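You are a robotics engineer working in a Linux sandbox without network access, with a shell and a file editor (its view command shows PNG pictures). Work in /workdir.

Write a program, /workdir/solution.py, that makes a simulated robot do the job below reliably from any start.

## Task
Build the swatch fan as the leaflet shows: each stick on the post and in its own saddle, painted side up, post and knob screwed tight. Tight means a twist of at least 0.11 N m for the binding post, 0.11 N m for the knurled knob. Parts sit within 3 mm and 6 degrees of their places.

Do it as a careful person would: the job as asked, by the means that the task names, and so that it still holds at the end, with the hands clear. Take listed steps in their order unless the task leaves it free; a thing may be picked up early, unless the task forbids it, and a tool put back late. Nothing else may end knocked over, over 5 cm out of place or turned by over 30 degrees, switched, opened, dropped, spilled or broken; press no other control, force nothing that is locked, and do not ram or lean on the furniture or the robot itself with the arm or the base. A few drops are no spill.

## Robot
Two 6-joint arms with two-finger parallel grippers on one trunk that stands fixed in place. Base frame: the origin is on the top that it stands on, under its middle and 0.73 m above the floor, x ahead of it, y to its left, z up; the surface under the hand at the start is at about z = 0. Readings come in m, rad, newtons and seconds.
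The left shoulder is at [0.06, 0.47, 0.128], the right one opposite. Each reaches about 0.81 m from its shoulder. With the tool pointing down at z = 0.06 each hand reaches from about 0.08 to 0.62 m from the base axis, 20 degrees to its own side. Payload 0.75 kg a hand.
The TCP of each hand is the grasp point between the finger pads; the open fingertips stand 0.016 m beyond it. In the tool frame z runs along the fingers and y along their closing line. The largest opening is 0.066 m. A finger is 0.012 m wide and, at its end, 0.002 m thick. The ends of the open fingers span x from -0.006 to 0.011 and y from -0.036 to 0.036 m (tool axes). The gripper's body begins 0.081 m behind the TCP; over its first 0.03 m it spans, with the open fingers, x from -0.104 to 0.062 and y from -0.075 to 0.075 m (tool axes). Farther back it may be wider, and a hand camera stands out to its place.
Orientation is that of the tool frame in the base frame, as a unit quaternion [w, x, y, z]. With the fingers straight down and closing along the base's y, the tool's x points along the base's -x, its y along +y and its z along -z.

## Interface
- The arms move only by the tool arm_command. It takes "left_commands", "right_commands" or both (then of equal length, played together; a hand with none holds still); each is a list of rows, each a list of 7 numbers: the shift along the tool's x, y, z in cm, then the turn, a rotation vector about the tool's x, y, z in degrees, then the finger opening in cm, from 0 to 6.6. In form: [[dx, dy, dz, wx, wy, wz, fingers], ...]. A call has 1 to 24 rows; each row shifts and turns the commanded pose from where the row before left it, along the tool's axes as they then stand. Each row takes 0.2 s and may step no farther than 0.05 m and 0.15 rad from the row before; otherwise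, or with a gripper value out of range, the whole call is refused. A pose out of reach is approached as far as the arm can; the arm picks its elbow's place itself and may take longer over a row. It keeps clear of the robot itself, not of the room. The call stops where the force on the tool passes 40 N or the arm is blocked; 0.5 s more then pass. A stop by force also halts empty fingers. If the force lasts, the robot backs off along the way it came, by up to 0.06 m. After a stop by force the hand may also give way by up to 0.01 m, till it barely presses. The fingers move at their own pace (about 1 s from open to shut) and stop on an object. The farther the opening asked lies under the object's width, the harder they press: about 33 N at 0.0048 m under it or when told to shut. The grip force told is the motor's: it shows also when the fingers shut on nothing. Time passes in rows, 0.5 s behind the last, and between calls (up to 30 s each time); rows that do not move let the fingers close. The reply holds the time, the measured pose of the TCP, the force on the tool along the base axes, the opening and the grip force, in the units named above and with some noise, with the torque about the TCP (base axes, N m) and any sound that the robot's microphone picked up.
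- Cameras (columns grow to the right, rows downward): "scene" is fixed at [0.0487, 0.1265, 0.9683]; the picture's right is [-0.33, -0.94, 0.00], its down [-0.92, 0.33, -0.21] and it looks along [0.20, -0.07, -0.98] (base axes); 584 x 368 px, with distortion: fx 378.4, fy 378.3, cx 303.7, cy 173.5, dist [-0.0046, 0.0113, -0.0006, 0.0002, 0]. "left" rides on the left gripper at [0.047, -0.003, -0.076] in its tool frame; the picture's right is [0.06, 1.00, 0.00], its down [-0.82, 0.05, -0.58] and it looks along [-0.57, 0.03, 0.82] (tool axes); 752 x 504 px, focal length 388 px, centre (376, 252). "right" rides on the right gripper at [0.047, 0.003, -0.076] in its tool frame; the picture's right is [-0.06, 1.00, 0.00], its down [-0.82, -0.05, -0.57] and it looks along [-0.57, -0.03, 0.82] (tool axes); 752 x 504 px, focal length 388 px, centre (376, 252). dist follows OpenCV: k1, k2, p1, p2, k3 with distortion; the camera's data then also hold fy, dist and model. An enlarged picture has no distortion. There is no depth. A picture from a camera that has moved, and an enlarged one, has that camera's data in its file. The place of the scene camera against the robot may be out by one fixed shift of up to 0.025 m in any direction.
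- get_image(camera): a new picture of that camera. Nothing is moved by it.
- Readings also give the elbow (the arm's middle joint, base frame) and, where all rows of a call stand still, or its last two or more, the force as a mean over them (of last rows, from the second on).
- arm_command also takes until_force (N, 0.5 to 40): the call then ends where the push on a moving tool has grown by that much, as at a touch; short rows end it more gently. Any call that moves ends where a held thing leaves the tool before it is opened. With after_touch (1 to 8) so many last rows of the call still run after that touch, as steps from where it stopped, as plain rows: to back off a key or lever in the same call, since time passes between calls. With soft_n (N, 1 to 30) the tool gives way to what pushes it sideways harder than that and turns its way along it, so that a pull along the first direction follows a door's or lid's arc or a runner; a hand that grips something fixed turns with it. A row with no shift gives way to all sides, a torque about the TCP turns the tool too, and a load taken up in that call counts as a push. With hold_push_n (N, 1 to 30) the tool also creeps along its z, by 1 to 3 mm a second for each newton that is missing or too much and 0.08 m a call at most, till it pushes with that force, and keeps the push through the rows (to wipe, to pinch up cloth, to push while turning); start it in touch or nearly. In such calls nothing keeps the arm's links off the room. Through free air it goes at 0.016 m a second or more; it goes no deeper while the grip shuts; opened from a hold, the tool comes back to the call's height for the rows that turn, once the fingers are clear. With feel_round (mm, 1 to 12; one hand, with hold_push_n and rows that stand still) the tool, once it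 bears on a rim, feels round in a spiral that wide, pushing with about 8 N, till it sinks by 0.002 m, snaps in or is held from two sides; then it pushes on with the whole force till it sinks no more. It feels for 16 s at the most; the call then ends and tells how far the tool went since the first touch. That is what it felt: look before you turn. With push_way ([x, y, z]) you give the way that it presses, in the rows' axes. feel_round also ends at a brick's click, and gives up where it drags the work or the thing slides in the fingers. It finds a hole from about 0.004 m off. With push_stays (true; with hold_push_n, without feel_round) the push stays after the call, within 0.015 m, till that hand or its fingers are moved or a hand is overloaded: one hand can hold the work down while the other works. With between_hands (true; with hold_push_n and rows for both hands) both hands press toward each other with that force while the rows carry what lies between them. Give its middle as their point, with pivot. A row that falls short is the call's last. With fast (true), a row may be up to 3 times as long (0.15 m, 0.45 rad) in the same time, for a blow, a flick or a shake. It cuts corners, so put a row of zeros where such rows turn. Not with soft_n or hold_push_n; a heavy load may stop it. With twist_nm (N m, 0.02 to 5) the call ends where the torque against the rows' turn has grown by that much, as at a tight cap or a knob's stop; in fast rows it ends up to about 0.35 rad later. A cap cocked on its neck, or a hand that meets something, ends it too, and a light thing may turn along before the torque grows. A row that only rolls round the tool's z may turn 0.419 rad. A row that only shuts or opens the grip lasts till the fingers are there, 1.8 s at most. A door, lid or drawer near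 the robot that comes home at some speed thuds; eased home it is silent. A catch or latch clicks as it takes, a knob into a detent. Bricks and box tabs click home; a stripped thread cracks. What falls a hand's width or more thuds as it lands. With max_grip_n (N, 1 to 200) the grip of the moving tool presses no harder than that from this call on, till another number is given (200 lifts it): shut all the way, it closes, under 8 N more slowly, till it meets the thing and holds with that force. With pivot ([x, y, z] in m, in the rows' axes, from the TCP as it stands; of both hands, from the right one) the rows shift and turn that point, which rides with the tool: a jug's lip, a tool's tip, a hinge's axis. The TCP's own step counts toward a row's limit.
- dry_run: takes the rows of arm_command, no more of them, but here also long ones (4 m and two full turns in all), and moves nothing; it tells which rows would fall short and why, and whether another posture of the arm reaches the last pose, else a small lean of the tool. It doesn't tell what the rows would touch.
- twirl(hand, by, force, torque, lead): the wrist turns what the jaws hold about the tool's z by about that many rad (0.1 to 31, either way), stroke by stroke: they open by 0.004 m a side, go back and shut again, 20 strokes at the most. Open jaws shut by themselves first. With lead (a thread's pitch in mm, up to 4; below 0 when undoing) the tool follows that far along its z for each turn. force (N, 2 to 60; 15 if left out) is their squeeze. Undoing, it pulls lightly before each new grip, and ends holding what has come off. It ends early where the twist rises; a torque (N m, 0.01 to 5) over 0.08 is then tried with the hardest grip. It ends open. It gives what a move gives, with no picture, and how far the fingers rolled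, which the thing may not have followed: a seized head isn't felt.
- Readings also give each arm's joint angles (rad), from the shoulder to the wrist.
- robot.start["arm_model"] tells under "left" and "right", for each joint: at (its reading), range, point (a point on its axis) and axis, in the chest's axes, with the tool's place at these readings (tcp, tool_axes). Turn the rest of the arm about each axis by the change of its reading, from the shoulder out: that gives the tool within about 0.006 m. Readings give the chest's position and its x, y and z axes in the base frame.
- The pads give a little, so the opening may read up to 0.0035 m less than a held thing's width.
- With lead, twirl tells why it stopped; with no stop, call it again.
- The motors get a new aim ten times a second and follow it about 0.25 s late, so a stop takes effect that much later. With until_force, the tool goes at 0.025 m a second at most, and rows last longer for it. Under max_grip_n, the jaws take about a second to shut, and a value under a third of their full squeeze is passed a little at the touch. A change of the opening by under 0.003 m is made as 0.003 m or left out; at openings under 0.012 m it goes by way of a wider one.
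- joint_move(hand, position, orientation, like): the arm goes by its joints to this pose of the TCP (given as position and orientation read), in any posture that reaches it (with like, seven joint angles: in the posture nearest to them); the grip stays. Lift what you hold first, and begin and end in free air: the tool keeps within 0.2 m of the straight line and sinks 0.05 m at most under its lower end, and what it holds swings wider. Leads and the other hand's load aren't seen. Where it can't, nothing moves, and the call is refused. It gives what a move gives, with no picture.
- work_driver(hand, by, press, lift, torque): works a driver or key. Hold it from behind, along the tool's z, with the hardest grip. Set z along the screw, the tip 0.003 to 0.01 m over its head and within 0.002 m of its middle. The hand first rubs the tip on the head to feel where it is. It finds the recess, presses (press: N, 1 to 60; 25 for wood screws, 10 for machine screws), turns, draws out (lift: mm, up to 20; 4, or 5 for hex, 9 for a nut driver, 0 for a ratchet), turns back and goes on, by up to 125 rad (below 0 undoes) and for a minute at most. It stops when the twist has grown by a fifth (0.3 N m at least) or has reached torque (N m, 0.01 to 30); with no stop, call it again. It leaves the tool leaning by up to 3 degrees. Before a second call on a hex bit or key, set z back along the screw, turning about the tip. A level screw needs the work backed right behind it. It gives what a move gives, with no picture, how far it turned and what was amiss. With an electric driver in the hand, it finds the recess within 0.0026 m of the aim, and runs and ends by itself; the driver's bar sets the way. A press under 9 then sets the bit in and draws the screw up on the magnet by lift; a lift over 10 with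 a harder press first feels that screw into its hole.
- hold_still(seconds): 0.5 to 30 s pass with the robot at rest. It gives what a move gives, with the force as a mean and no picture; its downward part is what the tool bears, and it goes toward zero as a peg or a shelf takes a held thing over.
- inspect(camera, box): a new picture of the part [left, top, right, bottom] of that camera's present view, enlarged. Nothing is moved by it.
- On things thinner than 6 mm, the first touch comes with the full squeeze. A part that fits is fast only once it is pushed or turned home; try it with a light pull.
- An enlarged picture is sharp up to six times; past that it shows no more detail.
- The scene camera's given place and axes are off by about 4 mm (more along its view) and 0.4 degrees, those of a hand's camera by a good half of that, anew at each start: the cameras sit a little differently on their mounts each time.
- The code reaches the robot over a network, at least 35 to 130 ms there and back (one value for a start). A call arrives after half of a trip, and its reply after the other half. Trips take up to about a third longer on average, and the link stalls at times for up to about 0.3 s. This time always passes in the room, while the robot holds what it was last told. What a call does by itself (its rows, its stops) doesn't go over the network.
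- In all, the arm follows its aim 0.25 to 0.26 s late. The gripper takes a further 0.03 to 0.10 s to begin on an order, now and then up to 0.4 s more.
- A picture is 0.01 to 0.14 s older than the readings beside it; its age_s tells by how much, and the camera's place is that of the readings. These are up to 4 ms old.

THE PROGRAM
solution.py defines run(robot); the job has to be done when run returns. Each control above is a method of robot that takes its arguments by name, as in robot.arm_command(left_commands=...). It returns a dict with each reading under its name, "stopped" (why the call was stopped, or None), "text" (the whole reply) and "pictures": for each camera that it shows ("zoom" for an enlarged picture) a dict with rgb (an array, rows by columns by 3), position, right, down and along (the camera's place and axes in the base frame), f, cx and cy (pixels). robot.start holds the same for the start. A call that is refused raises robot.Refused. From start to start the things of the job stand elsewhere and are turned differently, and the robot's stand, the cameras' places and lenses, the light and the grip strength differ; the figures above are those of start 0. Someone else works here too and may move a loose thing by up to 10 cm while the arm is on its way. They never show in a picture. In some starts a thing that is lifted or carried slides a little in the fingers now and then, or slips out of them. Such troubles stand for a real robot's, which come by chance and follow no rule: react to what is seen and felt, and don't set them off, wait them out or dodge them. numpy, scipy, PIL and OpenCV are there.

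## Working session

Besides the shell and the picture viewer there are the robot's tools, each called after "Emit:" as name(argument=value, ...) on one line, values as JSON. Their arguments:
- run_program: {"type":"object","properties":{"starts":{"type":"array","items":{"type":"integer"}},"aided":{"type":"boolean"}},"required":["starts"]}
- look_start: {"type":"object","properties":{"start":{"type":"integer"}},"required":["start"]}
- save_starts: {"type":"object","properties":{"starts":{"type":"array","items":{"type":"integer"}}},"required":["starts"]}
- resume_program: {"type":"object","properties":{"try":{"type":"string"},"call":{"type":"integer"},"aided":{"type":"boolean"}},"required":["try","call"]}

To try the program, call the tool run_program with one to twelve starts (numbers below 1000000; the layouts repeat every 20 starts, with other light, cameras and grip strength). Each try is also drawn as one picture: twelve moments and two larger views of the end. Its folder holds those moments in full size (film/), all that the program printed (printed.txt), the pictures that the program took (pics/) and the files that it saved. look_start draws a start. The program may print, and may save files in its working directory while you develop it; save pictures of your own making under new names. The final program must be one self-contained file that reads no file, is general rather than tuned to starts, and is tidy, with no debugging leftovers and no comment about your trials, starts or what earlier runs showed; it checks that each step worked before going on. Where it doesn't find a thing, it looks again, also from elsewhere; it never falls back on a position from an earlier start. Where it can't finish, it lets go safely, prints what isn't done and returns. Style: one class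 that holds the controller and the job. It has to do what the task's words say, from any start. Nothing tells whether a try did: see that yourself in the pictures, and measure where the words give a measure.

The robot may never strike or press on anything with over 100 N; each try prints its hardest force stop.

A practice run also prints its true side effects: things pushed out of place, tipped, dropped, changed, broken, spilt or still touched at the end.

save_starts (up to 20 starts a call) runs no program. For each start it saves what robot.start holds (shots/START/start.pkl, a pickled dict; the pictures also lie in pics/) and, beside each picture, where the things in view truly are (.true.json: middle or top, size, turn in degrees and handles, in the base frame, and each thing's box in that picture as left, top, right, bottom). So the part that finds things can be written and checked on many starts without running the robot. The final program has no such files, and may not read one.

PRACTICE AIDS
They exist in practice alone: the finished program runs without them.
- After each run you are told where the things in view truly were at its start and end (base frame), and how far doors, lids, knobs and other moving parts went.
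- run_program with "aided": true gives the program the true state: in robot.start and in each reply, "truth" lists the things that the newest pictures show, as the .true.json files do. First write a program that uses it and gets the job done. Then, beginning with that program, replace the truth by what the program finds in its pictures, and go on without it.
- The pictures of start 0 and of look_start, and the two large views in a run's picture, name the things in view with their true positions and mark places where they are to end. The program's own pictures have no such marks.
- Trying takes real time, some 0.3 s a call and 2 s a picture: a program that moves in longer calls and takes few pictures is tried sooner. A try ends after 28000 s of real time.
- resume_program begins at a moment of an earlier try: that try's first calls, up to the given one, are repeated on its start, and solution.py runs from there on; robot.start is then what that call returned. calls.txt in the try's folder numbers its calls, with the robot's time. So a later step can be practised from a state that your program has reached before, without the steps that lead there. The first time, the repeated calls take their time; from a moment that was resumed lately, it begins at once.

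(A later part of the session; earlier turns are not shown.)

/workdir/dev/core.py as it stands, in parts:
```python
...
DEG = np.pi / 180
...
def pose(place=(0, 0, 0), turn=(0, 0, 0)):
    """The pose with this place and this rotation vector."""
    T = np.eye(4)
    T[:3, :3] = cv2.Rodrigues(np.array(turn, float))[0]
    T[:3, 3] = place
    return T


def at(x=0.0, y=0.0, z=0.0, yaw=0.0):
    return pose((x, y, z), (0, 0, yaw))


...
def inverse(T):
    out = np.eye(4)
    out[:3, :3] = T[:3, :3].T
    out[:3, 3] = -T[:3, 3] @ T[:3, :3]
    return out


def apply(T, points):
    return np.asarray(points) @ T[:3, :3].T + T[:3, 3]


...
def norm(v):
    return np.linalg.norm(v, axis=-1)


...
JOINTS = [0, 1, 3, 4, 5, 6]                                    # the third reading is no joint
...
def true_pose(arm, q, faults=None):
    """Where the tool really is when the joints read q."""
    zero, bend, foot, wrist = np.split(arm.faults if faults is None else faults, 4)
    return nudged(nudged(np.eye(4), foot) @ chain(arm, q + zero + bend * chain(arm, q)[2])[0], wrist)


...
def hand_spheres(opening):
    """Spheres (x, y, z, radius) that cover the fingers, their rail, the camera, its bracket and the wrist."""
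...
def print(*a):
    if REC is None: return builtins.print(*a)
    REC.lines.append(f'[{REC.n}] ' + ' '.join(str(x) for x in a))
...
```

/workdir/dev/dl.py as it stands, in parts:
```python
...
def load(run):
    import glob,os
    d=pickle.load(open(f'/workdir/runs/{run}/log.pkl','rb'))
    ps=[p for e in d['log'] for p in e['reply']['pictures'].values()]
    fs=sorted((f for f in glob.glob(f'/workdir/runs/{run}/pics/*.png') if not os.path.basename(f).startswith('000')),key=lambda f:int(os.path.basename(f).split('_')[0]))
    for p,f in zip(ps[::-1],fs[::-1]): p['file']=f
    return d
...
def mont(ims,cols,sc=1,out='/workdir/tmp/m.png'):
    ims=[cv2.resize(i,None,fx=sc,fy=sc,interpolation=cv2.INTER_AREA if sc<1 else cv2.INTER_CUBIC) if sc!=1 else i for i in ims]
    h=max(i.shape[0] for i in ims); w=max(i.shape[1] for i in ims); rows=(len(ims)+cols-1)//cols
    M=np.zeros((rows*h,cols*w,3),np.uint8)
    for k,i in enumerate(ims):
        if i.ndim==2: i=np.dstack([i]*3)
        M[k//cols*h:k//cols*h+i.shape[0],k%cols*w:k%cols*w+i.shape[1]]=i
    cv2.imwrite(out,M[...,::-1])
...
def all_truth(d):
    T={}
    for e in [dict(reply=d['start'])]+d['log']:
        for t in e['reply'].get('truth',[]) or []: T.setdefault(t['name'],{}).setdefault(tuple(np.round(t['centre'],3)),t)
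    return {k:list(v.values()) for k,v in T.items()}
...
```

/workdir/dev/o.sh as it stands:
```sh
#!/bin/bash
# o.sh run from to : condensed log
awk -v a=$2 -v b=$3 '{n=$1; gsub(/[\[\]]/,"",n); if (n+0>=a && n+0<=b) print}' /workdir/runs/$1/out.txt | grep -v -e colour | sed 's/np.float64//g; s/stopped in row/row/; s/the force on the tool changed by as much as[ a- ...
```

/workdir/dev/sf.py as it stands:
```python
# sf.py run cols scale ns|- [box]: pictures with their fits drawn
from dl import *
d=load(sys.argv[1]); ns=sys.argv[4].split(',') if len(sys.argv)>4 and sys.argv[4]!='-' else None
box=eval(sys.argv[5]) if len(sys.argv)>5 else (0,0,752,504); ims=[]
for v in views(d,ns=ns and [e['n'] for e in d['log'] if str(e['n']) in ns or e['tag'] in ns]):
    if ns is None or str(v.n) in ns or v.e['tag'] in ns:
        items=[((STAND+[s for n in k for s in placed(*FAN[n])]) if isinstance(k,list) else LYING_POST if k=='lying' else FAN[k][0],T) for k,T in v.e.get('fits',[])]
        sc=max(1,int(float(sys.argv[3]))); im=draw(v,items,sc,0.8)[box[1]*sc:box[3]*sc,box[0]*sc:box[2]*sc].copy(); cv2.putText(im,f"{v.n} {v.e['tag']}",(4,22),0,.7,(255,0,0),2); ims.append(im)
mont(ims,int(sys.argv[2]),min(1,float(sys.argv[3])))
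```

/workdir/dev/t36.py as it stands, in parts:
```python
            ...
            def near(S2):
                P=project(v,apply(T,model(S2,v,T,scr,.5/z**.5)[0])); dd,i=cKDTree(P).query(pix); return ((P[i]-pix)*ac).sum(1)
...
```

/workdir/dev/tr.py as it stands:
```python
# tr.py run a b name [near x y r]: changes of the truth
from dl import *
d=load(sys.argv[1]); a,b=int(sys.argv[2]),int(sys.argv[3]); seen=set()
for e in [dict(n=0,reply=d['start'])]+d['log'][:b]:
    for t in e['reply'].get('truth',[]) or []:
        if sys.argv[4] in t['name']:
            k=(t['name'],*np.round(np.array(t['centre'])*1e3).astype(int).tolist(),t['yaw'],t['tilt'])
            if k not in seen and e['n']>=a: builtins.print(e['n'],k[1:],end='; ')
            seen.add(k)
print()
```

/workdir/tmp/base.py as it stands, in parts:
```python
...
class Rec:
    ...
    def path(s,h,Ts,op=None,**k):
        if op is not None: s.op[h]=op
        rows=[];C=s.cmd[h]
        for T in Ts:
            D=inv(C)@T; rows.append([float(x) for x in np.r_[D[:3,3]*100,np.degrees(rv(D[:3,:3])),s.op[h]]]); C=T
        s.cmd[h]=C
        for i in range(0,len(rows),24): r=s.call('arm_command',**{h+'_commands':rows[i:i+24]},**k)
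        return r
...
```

```bash
cd /workdir/dev; grep -a stock ../runs/040_start203/out.txt | cut -c1-900 | sed -n '1p;4p;5p'; python sf.py 040_start203 2 1 507,552,558,602; python - <<'E'
from dl import *
d=load('040_start203')
for k,v in all_truth(d).items():
    builtins.print(k,[ (np.round(np.array(t['centre'])*1e3).tolist(),t['yaw'],t['tilt']) for t in v][:3])
E
```

```text
[79] stock {'white': [226.0, 275.0, 15.0, 88, 0.68], 'black': [299.0, -59.0, 15.0, -93, 0.67], 'orange': [261.0, 274.0, 15.0, 86, 0.67], 'brown': [193.0, -50.0, 15.0, -93, 0.67], 'green': [156.0, 279.0, 16.0, 87, 0.67], 'purple': [264.0, -54.0, 15.0, -95, 0.66], 'pink': [191.0, 277.0, 16.0, 88, 0.66], 'red': [229.0, -52.0, 15.0, -93, 0.65], 'blue': [296.0, 273.0, 16.0, 87, 0.65], 'teal': [158.0, -48.0, 15.0, -95, 0.65], 'yellow': [334.0, -61.0, 15.0, -93, 0.63], 'grey': [331.0, 271.0, 16.0, 88, 0.61], 'collar': [376.0, 101.0, -0.0, 0, 0.63], 'post': [476.0, 352.0, 0.0, 35, 0.56]}
[308] stock {'green': [156.0, 278.0, 16.0, 86, 0.68], 'brown': [193.0, -51.0, 15.0, -93, 0.67], 'purple': [263.0, -55.0, 15.0, -95, 0.67], 'white': [226.0, 275.0, 15.0, 88, 0.67], 'orange': [261.0, 275.0, 16.0, 86, 0.67], 'blue': [296.0, 273.0, 15.0, 87, 0.66], 'black': [298.0, -57.0, 15.0, -93, 0.66], 'red': [228.0, -53.0, 15.0, -92, 0.66], 'pink': [191.0, 276.0, 15.0, 88, 0.66], 'teal': [158.0, -49.0, 15.0, -94, 0.65], 'grey': [332.0, 270.0, 15.0, 88, 0.59], 'yellow': [340.0, -58.0, 0.0, -92, 0.54], 'post': [129.0, 105.0, 0.0, 60, 0.53]}
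[547] stock {'blue': [296.0, 272.0, 15.0, 87, 0.68], 'black': [298.0, -57.0, 15.0, -93, 0.68], 'white': [226.0, 275.0, 15.0, 88, 0.67], 'green': [156.0, 278.0, 16.0, 87, 0.67], 'brown': [193.0, -50.0, 15.0, -93, 0.67], 'purple': [263.0, -55.0, 15.0, -95, 0.67], 'teal': [158.0, -48.0, 15.0, -94, 0.66], 'pink': [191.0, 277.0, 15.0, 88, 0.65], 'grey': [331.0, 271.0, 16.0, 88, 0.64], 'yellow': [333.0, -59.0, 14.0, -92, 0.56]}
swatch stick [([229.0, -113.0, 18.0], -93.0, 0), ([268.0, 334.0, 18.0], 86.0, 0), ([334.0, -120.0, 18.0], -93.0, 0)]
spacer collar [([379.0, 101.0, 5.0], 142.0, 0), ([348.0, 79.0, 5.0], 141.0, 0)]
binding post [([507.0, 369.0, 8.0], 72.0, 100), ([507.0, 370.0, 8.0], 73.0, 100), ([506.0, 370.0, 31.0], 73.0, 100)]
knurled knob [([112.0, 196.0, 7.0], -7.0, 0)]
fan stand [([275.0, 115.0, 32.0], -90.0, 0), ([274.0, 115.0, 32.0], -90.0, 0), ([275.0, 116.0, 32.0], -91.0, 0)]
open polish bottle [([269.0, -300.0, 33.0], -78.0, 0), ([325.0, -253.0, 33.0], -96.0, 0), ([335.0, -335.0, 33.0], -82.0, 0)]
stick rest [([250.0, 332.0, 8.0], -93.0, 0), ([246.0, -112.0, 8.0], -94.0, 0)]
header sign [([405.0, -295.0, 64.0], -90.0, 0), ([410.0, -315.0, 64.0], -96.0, 2)]
leaflet [([566.0, 97.0, 133.0], -80.0, 0)]
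```

View /workdir/tmp/m.png

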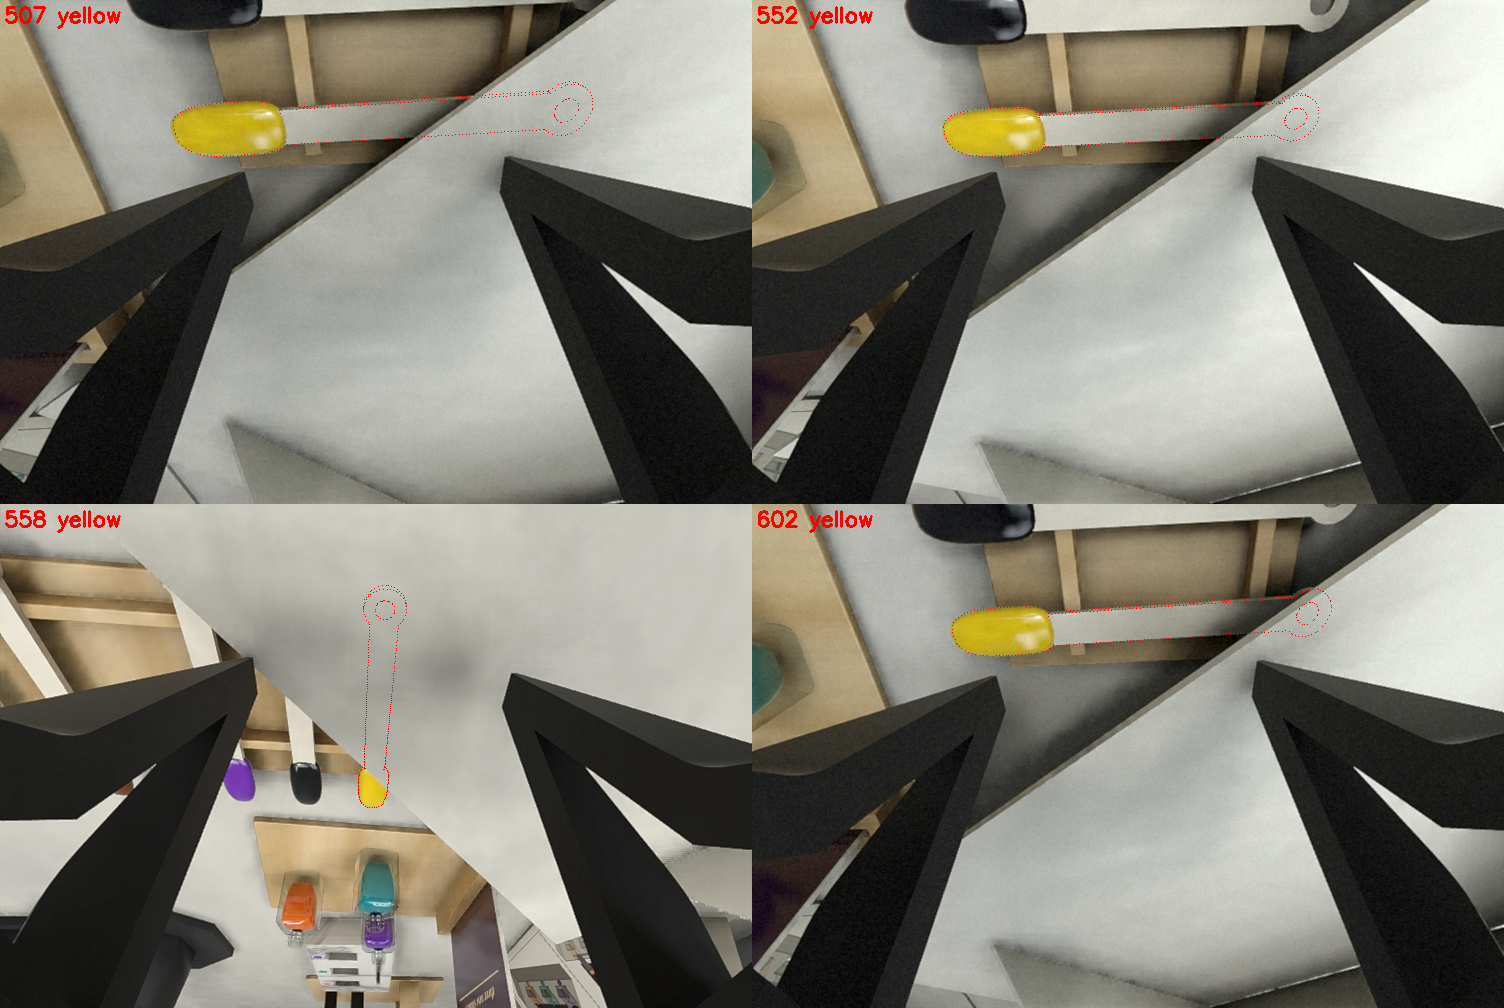

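```bash
cd /workdir/dev; cat ../runs/040_start203/printed.txt | cut -c1-600; for n in leaflet header 'polish' collar; do echo $n; python tr.py 040_start203 0 2000 $n; done; ./o.sh 040_start203 100 320 200 | head -70
```

```text
built 3 ['red', 'orange', 'yellow', 'green', 'teal', 'blue', 'purple', 'pink', 'brown', 'grey', 'white', 'black'] ['[127] a part has slipped out of the fingers', '[182] a part has slipped out of the fingers', '[269] a part has slipped out of the fingers', '[507] the yellow is not where it was', '[558] the yellow is not where it was', '[608] the yellow is not where it was', '[658] the yellow is not where it was', '[710] the yellow is not where it was', '[758] the yellow is not where it was'] calls 766 cpu 216 MB 308
leaflet
80 (566, 97, 133, -80.0, 0); 
header
48 (405, -295, 64, -90.0, 0); 154 (410, -315, 64, -96.0, 2); 
polish
4 (269, -300, 33, -78.0, 0); 42 (325, -253, 33, -96.0, 0); 77 (335, -335, 33, -82.0, 0); 134 (337, -347, 33, -88.0, 0); 150 (275, -305, 33, -84.0, 0); 548 (334, -269, 33, -104.0, 0); 
collar
0 (379, 101, 5, 142.0, 0); 96 (348, 79, 5, 141.0, 0); 
[100] stop: row 8 (left hand): force[-1.3, 2.2, 1.8] [-0.15, -0.16, -0.01] []
[102] stop: row 13 (left hand): force[1.2, -1.6, -1.4] [-0.02, -0.11, -0.02] []
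[104] set down [-0.3 -1.73 -0.21 -1.22 0.22 -0.09]
[109] plan post ('left', (39.4), 'lean', 0, 'place', array([241., 115., 12.]), -60, 'from', -100)
[113] locate post 0.56 223 [ 0.05 -3.23 1.34 0. 0. -0.02] [0.49 0.14 1.26] z 1.3
[115] locate post 0.53 274 [ 0.01 -0.19 -0.05 -0. -0. 0.11] [0.45 0.14 0.76] z 1.3
[118] stop: row 9 (left hand): force[-0.4, 2.3, -0.1] [-0.1, 0.07, 0.04] []
[120] stop: row 6 (left hand): force[-0.7, 0.7, 0.6] [-0.07, 0.03, 0.01] []
[121] table at 1.7 seen 1.3
[124] gripped post 0.0241 [ 0.63 0.65 0.97 -0. 0.24 -0.03]
[126] stop: row 4 (left hand): the held thing left the tool; the commanded p [-0.6, 2.3, 0.5] [-0.04, 0.09, -0.02] []
[127] Setback: a part has slipped out of the fingers
[163] stock {'blue': [296.0, 273.0, 15.0, 87, 0.68], 'green': [155.0, 277.0, 16.0, 86, 0.68], 'white': [226.0, 274.0, 15.0, 88, 0.67], 'brown': [193.0, -51.0, 15.0, -93, 0.67], 'orange': [261.0, 273.0
[163] plan post False
[163] plan post ('left', (37.9), 'lean', 0, 'place', array([399., 215., 0.]), 0, 'from', 55)
[169] locate post 0.62 205 [ 1.27 0.65 -0.05 -0. 0. -0.18] [0.39 0.27 0.78] z 0.0
[171] locate post 0.63 237 [-0.02 -0.04 0.91 0. 0. 0.02] [0.41 0.25 0.61] z 0.9
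[174] stop: row 8 (left hand): force[-0.1, 2.2, 0.6] [-0.1, 0.06, -0.03] []
[176] stop: row 6 (left hand): force[-2.1, 5.7, -0.6] [-0.07, -0.07, 0.06] []
[177] table at 1.9 seen 0.9
[180] gripped post 0.0048 [ 0.52 0.03 -0.87 0.13 0.14 0.27]
[181] stop: row 4 (left hand): the held thing left the tool; the commanded p [-0.3, 2.6, 0.4] [-0.11, 0.04, -0.05] []
[182] Setback: a part has slipped out of the fingers
[221] stock {'blue': [296.0, 273.0, 16.0, 87, 0.68], 'white': [226.0, 275.0, 15.0, 88, 0.68], 'orange': [261.0, 274.0, 16.0, 86, 0.67], 'purple': [263.0, -54.0, 15.0, -94, 0.67], 'green': [156.0, 278.
[221] plan post False
[221] plan post ('left', (37.6), 'lean', 0, 'place', array([128., 101., 0.]), -120, 'from', 47)
[227] locate post 0.64 201 [ 0.31 -0.23 0.9 -0. 0. -0.33] [0.39 0.27 0.77] z 0.8
[229] locate post 0.57 235 [-0.81 0.15 -0.91 0. -0. 0.05] [0.43 0.29 0.65] z -0.1
[232] stop: row 8 (left hand): force[-0.8, -3.3, -0.5] [-0.08, 0.09, -0.01] []
[234] stop: row 6 (left hand): force[-1.8, 7.9, -0.4] [-0.1, -0.04, 0.02] []
[235] table at 1.8 seen -0.1
[237] gripped post 0.0048 [-0.21 0.27 -0.4 -0.17 -0.18 -0.12]
[244] stop: row 15 (left hand): force[1.3, -2.2, -0.4] [-0.01, 0.06, -0.03] []
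[246] stop: row 5 (left hand): force[-0.1, 0.3, -0.4] [-0.08, -0.09, 0.05] []
[247] set down [-0.16 -1.91 1.89 -0.59 0.01 -0.05]
[252] plan post ('left', (38.0), 'lean', -35, 'place', array([82., 80., 2.]), -160, 'from', 60)
[256] locate post 0.55 192 [-0.67 -2.01 1.59 0. 0. 0.7 ] [0.36 0.31 0.88] z 1.6
[258] locate post 0.51 239 [-0.06 -0.49 0.69 -0. 0. 0.29] [0.33 0.27 0.65] z 2.3
[261] stop: row 8 (left hand): force[-0.4, 0.5, -1.3] [-0.15, 0.01, 0.06] []
[263] stop: row 6 (left hand): force[-0.8, 0.2, -2.4] [-0.05, -0.02, 0.06] []
[264] table at 3.8 seen 2.3
[267] gripped post 0.0044 [-0.41 0.08 -0.3 -0.09 0.02 -0.19]
[268] stop: row 4 (left hand): the held thing left the tool; the commanded p [-0.8, 1.1, -0.9] [-0.04, -0.05, -0.01] []
[269] Setback: a part has slipped out of the fingers
[308] stock {'green': [156.0, 278.0, 16.0, 86, 0.68], 'brown': [193.0, -51.0, 15.0, -93, 0.67], 'purple': [263.0, -55.0, 15.0, -95, 0.67], 'white': [226.0, 275.0, 15.0, 88, 0.67], 'orange': [261.0, 27
[308] plan post ('left', (37.8), 'lean', -35, 'place', array([373., 183., 2.]), -120, 'from', 60)
[314] locate post 0.54 191 [-1.15 -1.5 1.4 0. 0. -0.06] [0.38 0.33 0.91] z 1.4
[316] locate post 0.52 238 [-0.29 -0.48 0.57 -0. 0. 0.31] [0.34 0.29 0.66] z 2.0
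[319] stop: row 7 (left hand): force[-0.2, 0.7, -1.4] [-0.04, 0.03, 0.05] []
```

View /workdir/runs/040_start203/film.png

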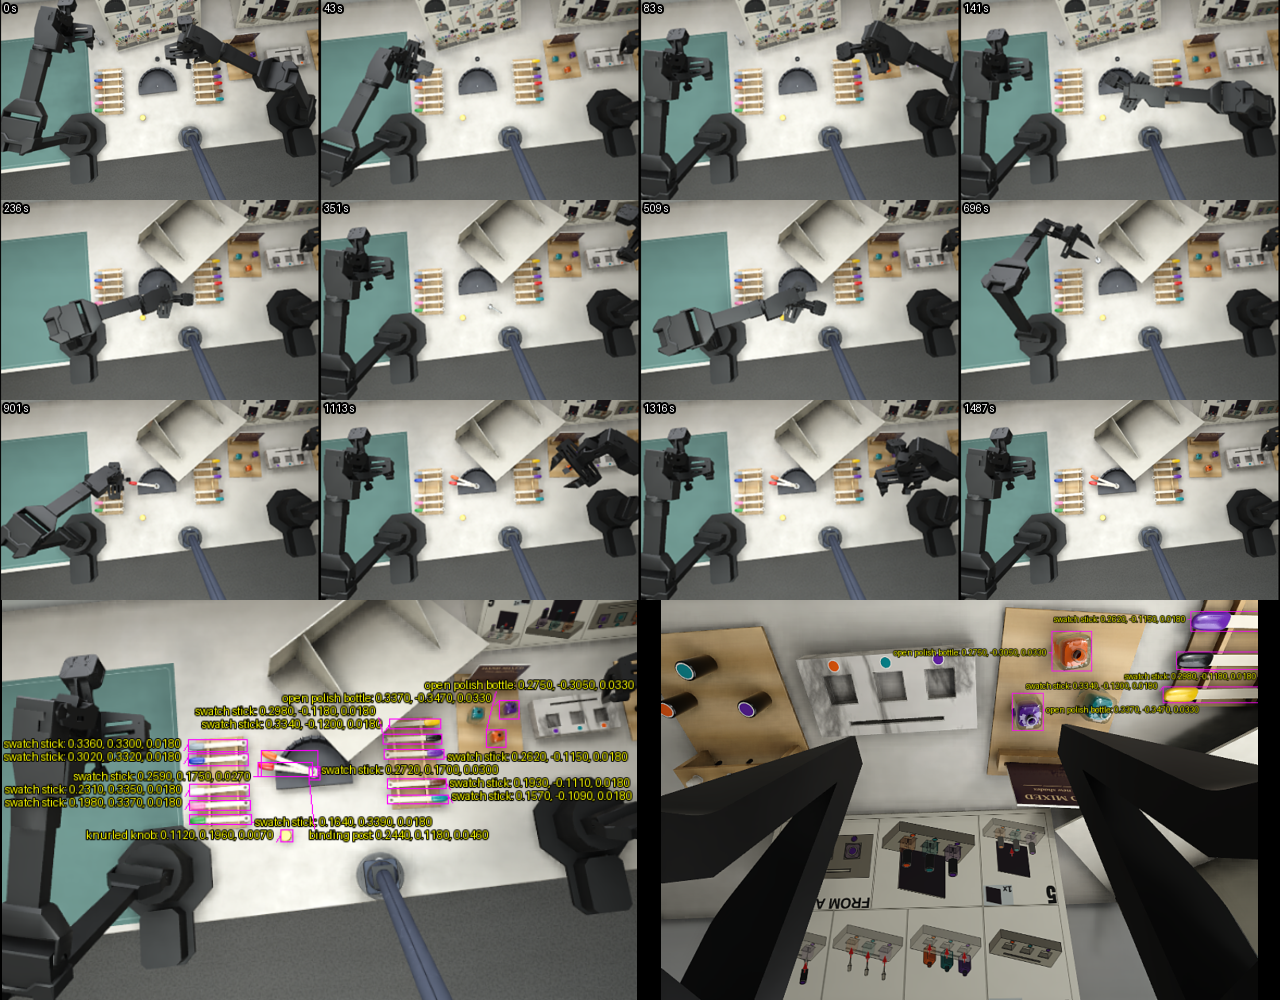

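```bash
cd /workdir/dev; ./o.sh 040_start203 79 104 220 | grep -v stock; sed -n 76,102p ../runs/040_start203/calls.txt | cut -c1-150; python - <<'E'
from dl import *
d=load('040_start203')
arms={a.name:a for a in d['state']['arms']}
for e in d['log'][76:100]:
    r=e['reply']
    if 'left_position' in r:
        t=[l for l in r['text'].split('\n') if not l.startswith(('left','right','time','chest','truth'))]
        builtins.print(e['n'],e['name'],r['time'],np.round(np.array(r['left_position'])*1e3),r['left_ft_force'],np.round(r['left_elbow'],2),t)
for k,v in all_truth(d).items():
    if k in('leaflet',): builtins.print(v)
E
ls ../runs/040_start203/film
```

```text
[79] left 0.66 813 [ 0.4 0.1 0.5 -0.1 0.2 0.2]
[79] plan post ('left', (20.5), 'lean', -35, 'place', array([152., 90., 2.]), -160, 'from', 35)
[83] locate post 0.63 197 [-0.12 -0.53 -0.01 0. 0. -0.23] [0.38 0.29 0.96] z 0.3
[85] locate post 0.57 237 [ 0.32 0.29 0.47 -0. 0. -0.22] [0.4 0.26 0.77] z 0.7
[88] stop: row 7 (left hand): force[0.9, -0.1, 0.7] [0.05, -0.09, -0.01] []
[90] stop: row 5 (left hand): force[-0.7, -0.7, 0.7] [-0.02, -0.09, 0.07] []
[91] table at 2.3 seen 0.7
[93] gripped post 0.0048 [-0.72 0.49 0.16 0.03 -0.26 -0.09]
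[100] stop: row 8 (left hand): force[-1.3, 2.2, 1.8] [-0.15, -0.16, -0.01] []
[102] stop: row 13 (left hand): force[1.2, -1.6, -1.4] [-0.02, -0.11, -0.02] []
[104] set down [-0.3 -1.73 -0.21 -1.22 0.22 -0.09]
76 149.4 s arm_command
77 152.5 s arm_command
78 156.5 s arm_command
79 156.7 s get_image
80 186.8 s arm_command
81 187.9 s arm_command
82 188.7 s joint_move
83 188.8 s get_image
84 190.4 s arm_command
85 190.5 s get_image
86 192.3 s arm_command
87 193.3 s arm_command
88 195.3 s arm_command
89 196.1 s joint_move
90 197.7 s arm_command
91 198.5 s joint_move
92 199.6 s arm_command
93 200.6 s arm_command
94 202.0 s arm_command
95 203.4 s arm_command
96 208.9 s arm_command
97 210.3 s arm_command
98 211.3 s arm_command
99 212.1 s joint_move
100 214.4 s arm_command
101 215.2 s joint_move
102 218.4 s arm_command
77 arm_command 152.5 [253. 426. 296.] [0.3, -0.3, 0.5] [-0.03  0.49  0.42] []
78 arm_command 156.5 [320. 321. 177.] [0.8, 0.1, 4.4] [0.02 0.49 0.43] []
80 arm_command 186.8 [524. 380. 120.] [-18.0, 1.2, -3.4] [0.31 0.46 0.3 ] []
81 arm_command 187.9 [524. 381.  61.] [1.6, -0.7, 2.5] [0.32 0.46 0.29] []
82 joint_move 188.7 [524. 381.  61.] [-4.0, 0.6, -1.1] [0.32 0.46 0.29] []
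84 arm_command 190.4 [524. 382.  30.] [2.6, -0.2, 3.6] [0.33 0.46 0.28] []
86 arm_command 192.3 [522. 382.  27.] [-10.8, 0.7, 1.7] [0.33 0.46 0.28] []
87 arm_command 193.3 [524. 382.  17.] [-7.9, 0.2, 2.1] [0.33 0.46 0.27] []
88 arm_command 195.3 [525. 382.  11.] [0.9, -0.1, 0.7] [0.33 0.46 0.27] ["stopped in row 7 (left hand): the force on the tool changed by as much as was asked; the commanded pose now lies on the row's line, as far along as the tool got"]
89 joint_move 196.1 [525. 382.  11.] [9.7, -0.2, 0.1] [0.33 0.46 0.27] []
90 arm_command 197.7 [525. 382.  11.] [-0.7, -0.7, 0.7] [0.33 0.46 0.27] ["stopped in row 5 (left hand): the force on the tool changed by as much as was asked; the commanded pose now lies on the row's line, as far along as the tool got"]
91 joint_move 198.5 [525. 382.  11.] [9.0, 0.2, 0.3] [0.33 0.46 0.27] []
92 arm_command 199.6 [525. 382.  11.] [-8.0, 0.6, 2.0] [0.33 0.46 0.27] []
93 arm_command 200.6 [524. 382.  11.] [-7.2, 0.2, 1.6] [0.33 0.46 0.27] []
94 arm_command 202.0 [524. 382.  34.] [0.5, 0.3, -6.0] [0.32 0.46 0.28] []
95 arm_command 203.4 [522. 381. 120.] [1.1, 0.3, -4.5] [0.31 0.46 0.3 ] []
96 arm_command 208.9 [215. 139. 115.] [3.6, -1.0, 1.5] [0.17 0.37 0.39] []
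97 arm_command 210.3 [162.  98. 114.] [-5.3, 9.9, 0.1] [0.16 0.35 0.39] []
98 arm_command 211.3 [163.  96.  69.] [0.6, -2.1, 6.2] [0.18 0.33 0.37] []
99 joint_move 212.1 [162.  95.  70.] [-0.5, 0.1, 0.4] [0.18 0.33 0.37] []
100 arm_command 214.4 [162.  95.  68.] [-1.3, 2.2, 1.8] [0.18 0.33 0.37] ["stopped in row 8 (left hand): the force on the tool changed by as much as was asked; the commanded pose now lies on the row's line, as far along as the tool got"]
[{'name': 'leaflet', 'centre': [0.566, 0.097, 0.133], 'size': [0.42, 0.193, 0.265], 'yaw': -80.0, 'tilt': 0, 'foot_top_z': [0.0, 0.265]}]
00_0s.png
01_43s.png
02_83s.png
03_141s.png
04_236s.png
05_351s.png
06_509s.png
07_696s.png
08_901s.png
09_1113s.png
10_1316s.png
11_1487s.png
```

```bash
cd /workdir/dev; python sf.py 040_start203 2 1 83,85; ls ../runs/040_start203/pics | head -50 | tr '\n' ' '
```

```text
000_left.json 000_left.png 000_right.json 000_right.png 000_scene.json 000_scene.png 007_left.json 007_left.png 009_left.json 009_left.png 012_left.json 012_left.png 014_left.json 014_left.png 017_left.json 017_left.png 021_left.json 021_left.png 025_left.json 025_left.png 028_left.json 028_left.png 030_left.json 030_left.png 033_left.json 033_left.png 035_left.json 035_left.png 038_left.json 038_left.png 040_left.json 040_left.png 043_left.json 043_left.png 045_left.json 045_left.png 048_left.json 048_left.png 055_right.json 055_right.png 057_right.json 057_right.png 060_right.json 060_right.png 062_right.json 062_right.png 065_right.json 065_right.png 069_right.json 069_right.png 
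```

View /workdir/runs/040_start203/pics/000_scene.png

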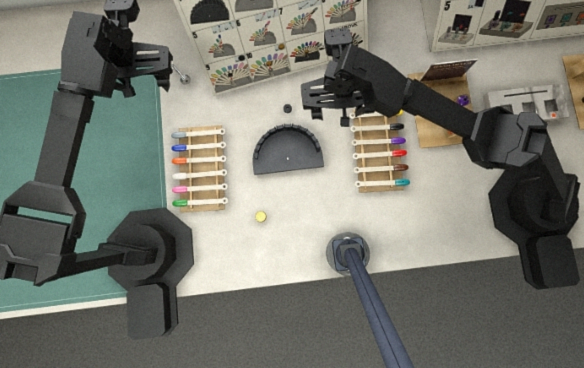

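```bash
cd /workdir/dev; ls ../shots | tr '\n' ' '; ls ../runs | tr '\n' ' ' | cut -c1-3000; python - <<'E'
from dl import *
import glob,os,json
for s in range(20):
    T={}
    for f in glob.glob(f'/workdir/shots/{s}/pics/*.true.json'):
        j=json.load(open(f))
        for t in (j if isinstance(j,list) else j.get('things',j)):
            T.setdefault(t['name'],{})[tuple(t['centre'])]=t
    out=[]
    for k,v in T.items():
        for t in v.values():
            if t['foot_top_z'][1]>0.085 or k in('binding post','knurled knob','spacer collar','fan stand'): out.append(f"{k[:9]} {np.round(np.array(t['centre'][:2])*1e3).astype(int).tolist()}"+(f" {np.round(np.array(t['size'])*1e3).astype(int).tolist()} {t['yaw']:.0f}" if t['foot_top_z'][1]>0.085 else ''))
    builtins.print(s,'; '.join(out))
E
```

```text
0 1 10 11 12 13 14 15 16 17 18 19 2 3 4 5 6 7 8 9 002_start1 003_start0 004_start0 005_start0 006_start0 006_start1 007_start0 008_start0 009_start0 009_start1 009_start8 010_start0 010_start8 011_start0 012_start0 013_start0 014_start1 014_start2 014_start3 014_start4 014_start5 014_start6 015_start0 016_start0 017_start10 017_start11 017_start12 017_start13 017_start14 017_start15 017_start16 017_start17 017_start18 017_start19 017_start7 017_start9 018_start0 019_start0 020_start0 021_start0 022_start0 023_start0 024_start0 025_start0 026_start0 027_start1 027_start2 027_start3 027_start4 028_start10 028_start11 028_start12 028_start13 028_start14 028_start15 028_start2 028_start5 028_start6 028_start7 028_start8 028_start9 029_start0 030_start1 030_start10 030_start13 030_start14 030_start18 030_start2 030_start5 030_start7 031_start0 032_start10 032_start15 032_start16 032_start18 032_start19 032_start3 032_start4 032_start5 033_start100 033_start101 033_start102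 033_start106 033_start107 033_start108 033_start109 033_start111 033_start112 033_start113 033_start114 033_start117 034_start106 035_start106 036_start106 037_start106 038_start106 039_start200 039_start201 039_start202 039_start203 039_start205 039_start207 039_start208 039_start210 039_start213 039_start214 039_start218 039_start219 040_start203 040_start204 040_start206 040_start208 040_start209 040_start210 040_start211 040_start212 040_start213 040_start215 040_start216 040_start217 cal0 cal1 cal10 cal11 cal12 cal13 cal14 cal15 cal16 cal17 cal18 cal19 cal2 cal3 cal4 cal5 cal6 cal7 cal8 cal9 
0 spacer co [435, 37]; binding p [140, 286]; knurled k [415, 192]; fan stand [275, 65]
1 spacer co [93, -17]; binding p [143, -64]; knurled k [141, -152]; fan stand [275, -35]
2 spacer co [119, -20]; binding p [281, -153]; knurled k [330, 20]; leaflet [525, 41] [420, 193, 265] -99
3 spacer co [379, 101]; binding p [507, 369]; knurled k [112, 196]; fan stand [275, 115]
4 spacer co [333, -222]; binding p [442, 293]; knurled k [357, -46]; leaflet [497, 4] [420, 193, 265] -92
5 spacer co [436, -293]; binding p [363, 20]; knurled k [104, 29]; fan stand [225, -35]
6 spacer co [334, -4]; binding p [354, 344]; knurled k [126, -110]
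7 spacer co [333, 45]; binding p [87, 53]; knurled k [247, -107]
8 spacer co [468, 312]; binding p [139, -23]; knurled k [356, -153]; fan stand [275, 15]
9 spacer co [385, -49]; binding p [342, 148]; knurled k [16, -102]; leaflet [540, -100] [420, 193, 265] -91
10 spacer co [227, 93]; binding p [101, -3]; knurled k [310, 89]; fan stand [275, -35]
11 spacer co [116, 37]; binding p [416, 177]; knurled k [329, 90]; leaflet [535, 55] [420, 193, 265] -98
12 spacer co [149, -69]; binding p [169, 271]; knurled k [403, -11]; fan stand [275, -35]
13 spacer co [513, -239]; binding p [144, 107]; knurled k [125, -87]
14 spacer co [366, 89]; binding p [148, 197]; knurled k [448, 163]; fan stand [275, 65]
15 spacer co [370, 10]; binding p [105, -16]; knurled k [333, -38]; leaflet [496, 20] [420, 193, 265] -90
16 spacer co [158, 149]; binding p [415, 81]; knurled k [403, 171]; fan stand [275, 65]
17 spacer co [117, 48]; binding p [348, 84]; knurled k [72, -81]
18 spacer co [386, 63]; binding p [451, 215]; knurled k [99, 29]
19 spacer co [351, 46]; binding p [89, 315]; knurled k [332, 136]
```

```bash
cd /workdir/dev; cat > t48.py <<'E'
from dl import *
import glob,os
L={}
for r in sorted(glob.glob('/workdir/runs/03[239]_start*')+glob.glob('/workdir/runs/040_start*')):
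    r=os.path.basename(r); s=int(r.split('start')[1])%20
    try: d=pickle.load(open(f'/workdir/runs/{r}/log.pkl','rb'))
    except Exception: continue
    for k,v in all_truth(d).items():
        for t in v[:1] if k not in('open polish bottle',) else v[:1]:
            if t['foot_top_z'][1]>0.075 and k not in ('binding post','knurled knob','swatch stick','spacer collar'): L.setdefault(s,{}).setdefault(k,t)
    for t in all_truth(d).get('leaflet',[]): L[s].setdefault('all',{})[tuple(t['centre'])]=t
pickle.dump(L,open('tall.pkl','wb'))
for s in sorted(L):
    builtins.print(s,'; '.join(f"{k[:12]} {np.round(np.array(t['centre'][:2])*1e3).astype(int).tolist()} {np.round(np.array(t['size'])*1e3).astype(int).tolist()} {t['yaw']:.0f}" for k,t in [(k,t) for k,t in L[s].items() if k not in('all','leaflet')]+[('L',t) for t in L[s].get('all',{}).values()]))
E
python t48.py; python - <<'E'
from dl import *
ims=[cv2.imread(f'/workdir/shots/{s}/pics/000_scene.png')[...,::-1] for s in range(20)]
mont([np.ascontiguousarray(i) for i in ims],4,0.8)
E
```

```text
0 header sign [405, -345] [110, 3, 115] -90; L [599, -13] [420, 193, 265] -94
2 header sign [355, -445] [110, 3, 115] -90; L [525, 42] [420, 193, 265] -99; L [547, 74] [420, 193, 265] -94; L [550, 77] [420, 193, 265] -94; L [550, 76] [420, 193, 265] -94; L [568, 70] [420, 193, 265] -95; L [569, 70] [420, 193, 265] -95; L [572, 69] [420, 193, 265] -95; L [579, 69] [420, 193, 265] -95; L [596, 71] [420, 193, 265] -92; L [596, 72] [420, 193, 265] -92
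3 header sign [405, -295] [110, 3, 115] -90; L [566, 97] [420, 193, 265] -80
4 header sign [355, -395] [110, 3, 115] -90; L [497, 4] [420, 193, 265] -92
5 header sign [355, -445] [110, 3, 115] -90
6 header sign [355, -395] [110, 3, 115] -90; L [533, -75] [420, 193, 265] -85; L [533, -76] [420, 193, 265] -85
7 header sign [355, -395] [110, 3, 115] -90; L [486, 75] [420, 193, 265] -92
8 header sign [405, -395] [110, 3, 115] -90
9 header sign [355, -395] [110, 3, 115] -90; L [540, -100] [420, 193, 265] -91
11 header sign [355, -395] [110, 3, 115] -90; L [535, 55] [420, 193, 265] -98
12 header sign [405, -445] [110, 3, 115] -90
13 header sign [405, -445] [110, 3, 115] -90; L [540, 27] [420, 193, 265] -87
14 header sign [405, -345] [110, 3, 115] -90; L [600, 128] [420, 193, 265] -87; L [599, 128] [420, 193, 265] -87
15 header sign [355, -395] [110, 3, 115] -90; L [496, 20] [420, 193, 265] -90; L [499, 19] [420, 193, 265] -90; L [504, 17] [420, 193, 265] -90; L [505, 17] [420, 193, 265] -89; L [506, 18] [420, 193, 265] -89; L [507, 18] [420, 193, 265] -89
16 header sign [405, -345] [110, 3, 115] -90
17 header sign [355, -395] [110, 3, 115] -90; L [545, -43] [420, 193, 265] -88
18 header sign [405, -345] [110, 3, 115] -90
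19 header sign [355, -295] [110, 3, 115] -90; L [563, 192] [420, 193, 265] -90
```

View /workdir/tmp/m.png

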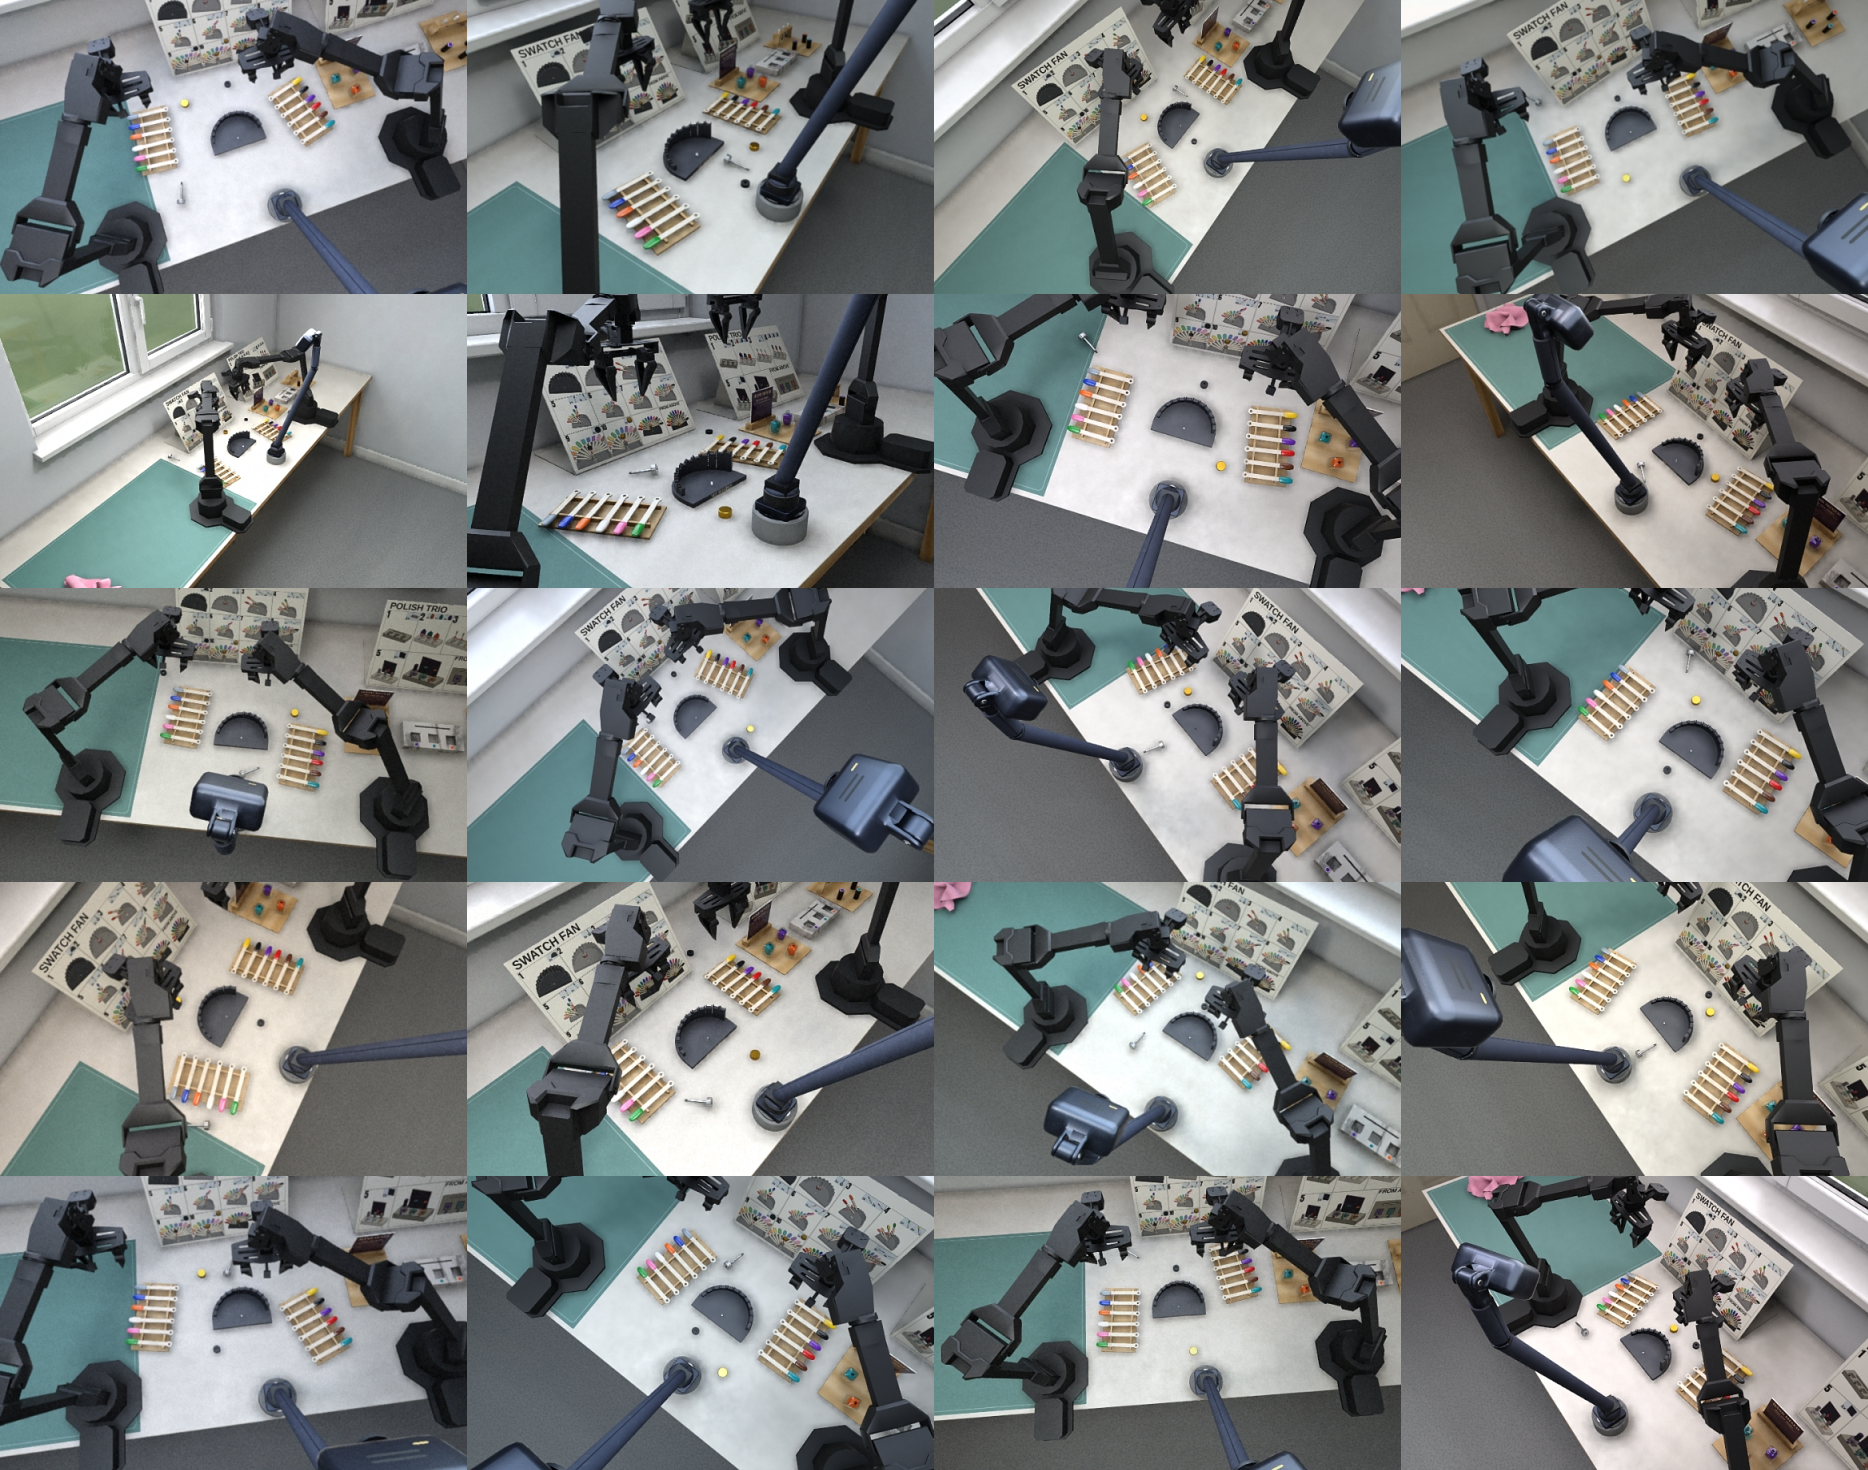

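```bash
cd /workdir/dev; cat > t49.py <<'E'
from dl import *
import glob,os
L=pickle.load(open('tall.pkl','rb'))
def wedge(t):
    # frame: origin mid of front-bottom edge, x into depth
    yaw=(t['yaw']+90)*DEG; return at(t['centre'][0],t['centre'][1],0,yaw)@at(-0.0965)
def clear(F,hand,opening):
    s=hand_spheres(opening); c=apply(inverse(F)@hand,s[:,:3])
    u=np.array([0.134,0,0.265])/0.297
    a=np.clip(c@u,0,0.297); near=a[:,None]*u; near[:,1]=np.clip(c[:,1],-0.21,0.21)
    g=norm(c-near)-s[:,3]; return g.min(),g.argmin()%13
for r in sorted(glob.glob('/workdir/runs/03[239]_start*')+glob.glob('/workdir/runs/040_start*')):
    r=os.path.basename(r); s=int(r.split('start')[1])%20
    try: d=pickle.load(open(f'/workdir/runs/{r}/log.pkl','rb'))
    except Exception: continue
    if 'leaflet' not in L.get(s,{}): continue
    F=wedge(L[s]['leaflet']); arms={a.name:a for a in d['state']['arms']}
    q={n:np.array(d['start'][n+'_joint angles'])[JOINTS] for n in arms}; bad=[]; moved=[]; last=None
    for e in d['log']:
        for t in e['reply'].get('truth',[]) or []:
            if t['name']=='leaflet':
                if last is None or norm(np.array(t['centre'])-last)>0.002: moved.append((e['n'],np.round(np.array(t['centre'][:2])*1e3).astype(int).tolist())); last=np.array(t['centre'])
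        for n,a in arms.items():
            rows=e['args'].get(n+'_commands')
            if rows and not e['reply'].get('stopped'):
                T=true_pose(a,q[n]); best_=(9,0)
                if T[0,3]>0.2 or norm(np.array(rows)[:,:3]).sum()>3:
                  for k,row in enumerate(rows):
                    T=T@pose(np.array(row[:3])/100,np.array(row[3:6])*DEG); best_=min(best_,(*clear(F,T,row[6]/100),k==len(rows)-1))
                if best_[0]<0.012: bad.append(f"{e['n']}{e['tag'][:4]}:{best_[0]*1e3:.0f}s{best_[1]}{'e' if best_[2] else 'T'}")
            if n+'_joint angles' in e['reply']: q[n]=np.array(e['reply'][n+'_joint angles'])[JOINTS]
    builtins.print(r,moved if len(moved)>1 else '',' '.join(bad[:14]),len(bad))
E
python t49.py
```

```text
032_start15   0
032_start19   0
032_start3  80post:-7s5e 81post:-7s6e 84post:-13s6T 86post:-13s6e 87post:-11s6T 92post:-4s6T 93post:-7s6e 94post:-7s6e 95post:-17s6e 96post:-14s6T 10
032_start4  694knob:0s10e 696knob:7s10e 697knob:-1s10e 702knob:1s10T 703knob:-8s10e 704knob:-2s10e 705knob:8s10T 7
033_start100   0
033_start102 [(1, [525, 42]), (611, [547, 74]), (612, [550, 77]), (661, [568, 70]), (663, [572, 69]), (705, [579, 69]), (706, [596, 71])] 611whit:-26s9e 618whit:-22s5e 619whit:-21s5e 620whit:-8s4T 657whit:2s5e 658whit:-18s5e 661whit:-21s6T 665whit:-18s6e 666whit:-21s5T 667whit:-6s4e 704whit:-20s5T 705whit:-25s9e 706whit:-22s7T 713whit:-23s7e 35
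033_start106   0
033_start107   0
033_start109  86post:9s10e 88post:11s10e 94post:8s10e 95post:11s10e 96post:11s10e 97post:10s10e 98post:11s10T 7
033_start111   0
033_start113  639coll:-1s10e 642coll:-0s10T 644coll:1s10e 645coll:-4s10e 650coll:-2s10e 651coll:1s10e 652coll:5s10T 653coll:12s10T 8
033_start114  663knob:10s10e 668knob:10s10T 669knob:8s10e 670knob:9s10T 4
033_start117   0
039_start200   0
039_start202   0
039_start203  80post:11s5T 103post:-16s10T 137post:-11s6e 138post:9s6T 153post:8s6e 154post:-1s6T 6
039_start207   0
039_start214  1003knob:6s10e 1005knob:10s10e 1006knob:3s10e 1007knob:-3s10e 1008knob:8s10T 1009knob:3s10e 1010knob:1s10e 1011knob:4s10T 8
039_start219   0
040_start203  80post:10s5T 96post:-19s10T 329post:12s6e 335post:2s6e 336post:2s6e 337post:2s6T 6
040_start204  1020knob:1s10e 1022knob:6s10e 1023knob:0s10e 1028knob:-0s10T 1029knob:-2s10e 1030knob:-1s10e 1031knob:4s10T 7
040_start206   0
040_start209  85post:10s10e 88post:12s10e 93post:6s10e 94post:11s10e 95post:7s10e 96post:9s10e 97post:11s10T 7
040_start211   0
040_start213  814grey:-2s5e 817grey:7s5e 818grey:10s5e 819grey:6s5e 820grey:8s5e 821grey:8s5e 822grey:8s6e 823grey:12s6T 1252coll:4s10e 1255coll:-8s10e 1257coll:-4s10e 1258coll:-9s10e 1263coll:-10s10e 1264coll:-7s10e 18
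040_start215 [(1, [496, 20]), (1526, [499, 19]), (1527, [504, 17]), (1537, [506, 18])] 1523coll:-11s10e 1525coll:-3s10e 1526coll:-12s10e 1531coll:-17s10e 1532coll:-9s10e 1533coll:-10s10e 1534coll:-10s10e 1535coll:-11s10e 1536coll:-10s10e 1537coll:-10s10e 1538coll:-11s10e 1539coll:-2s10T 12
040_start217   0
```

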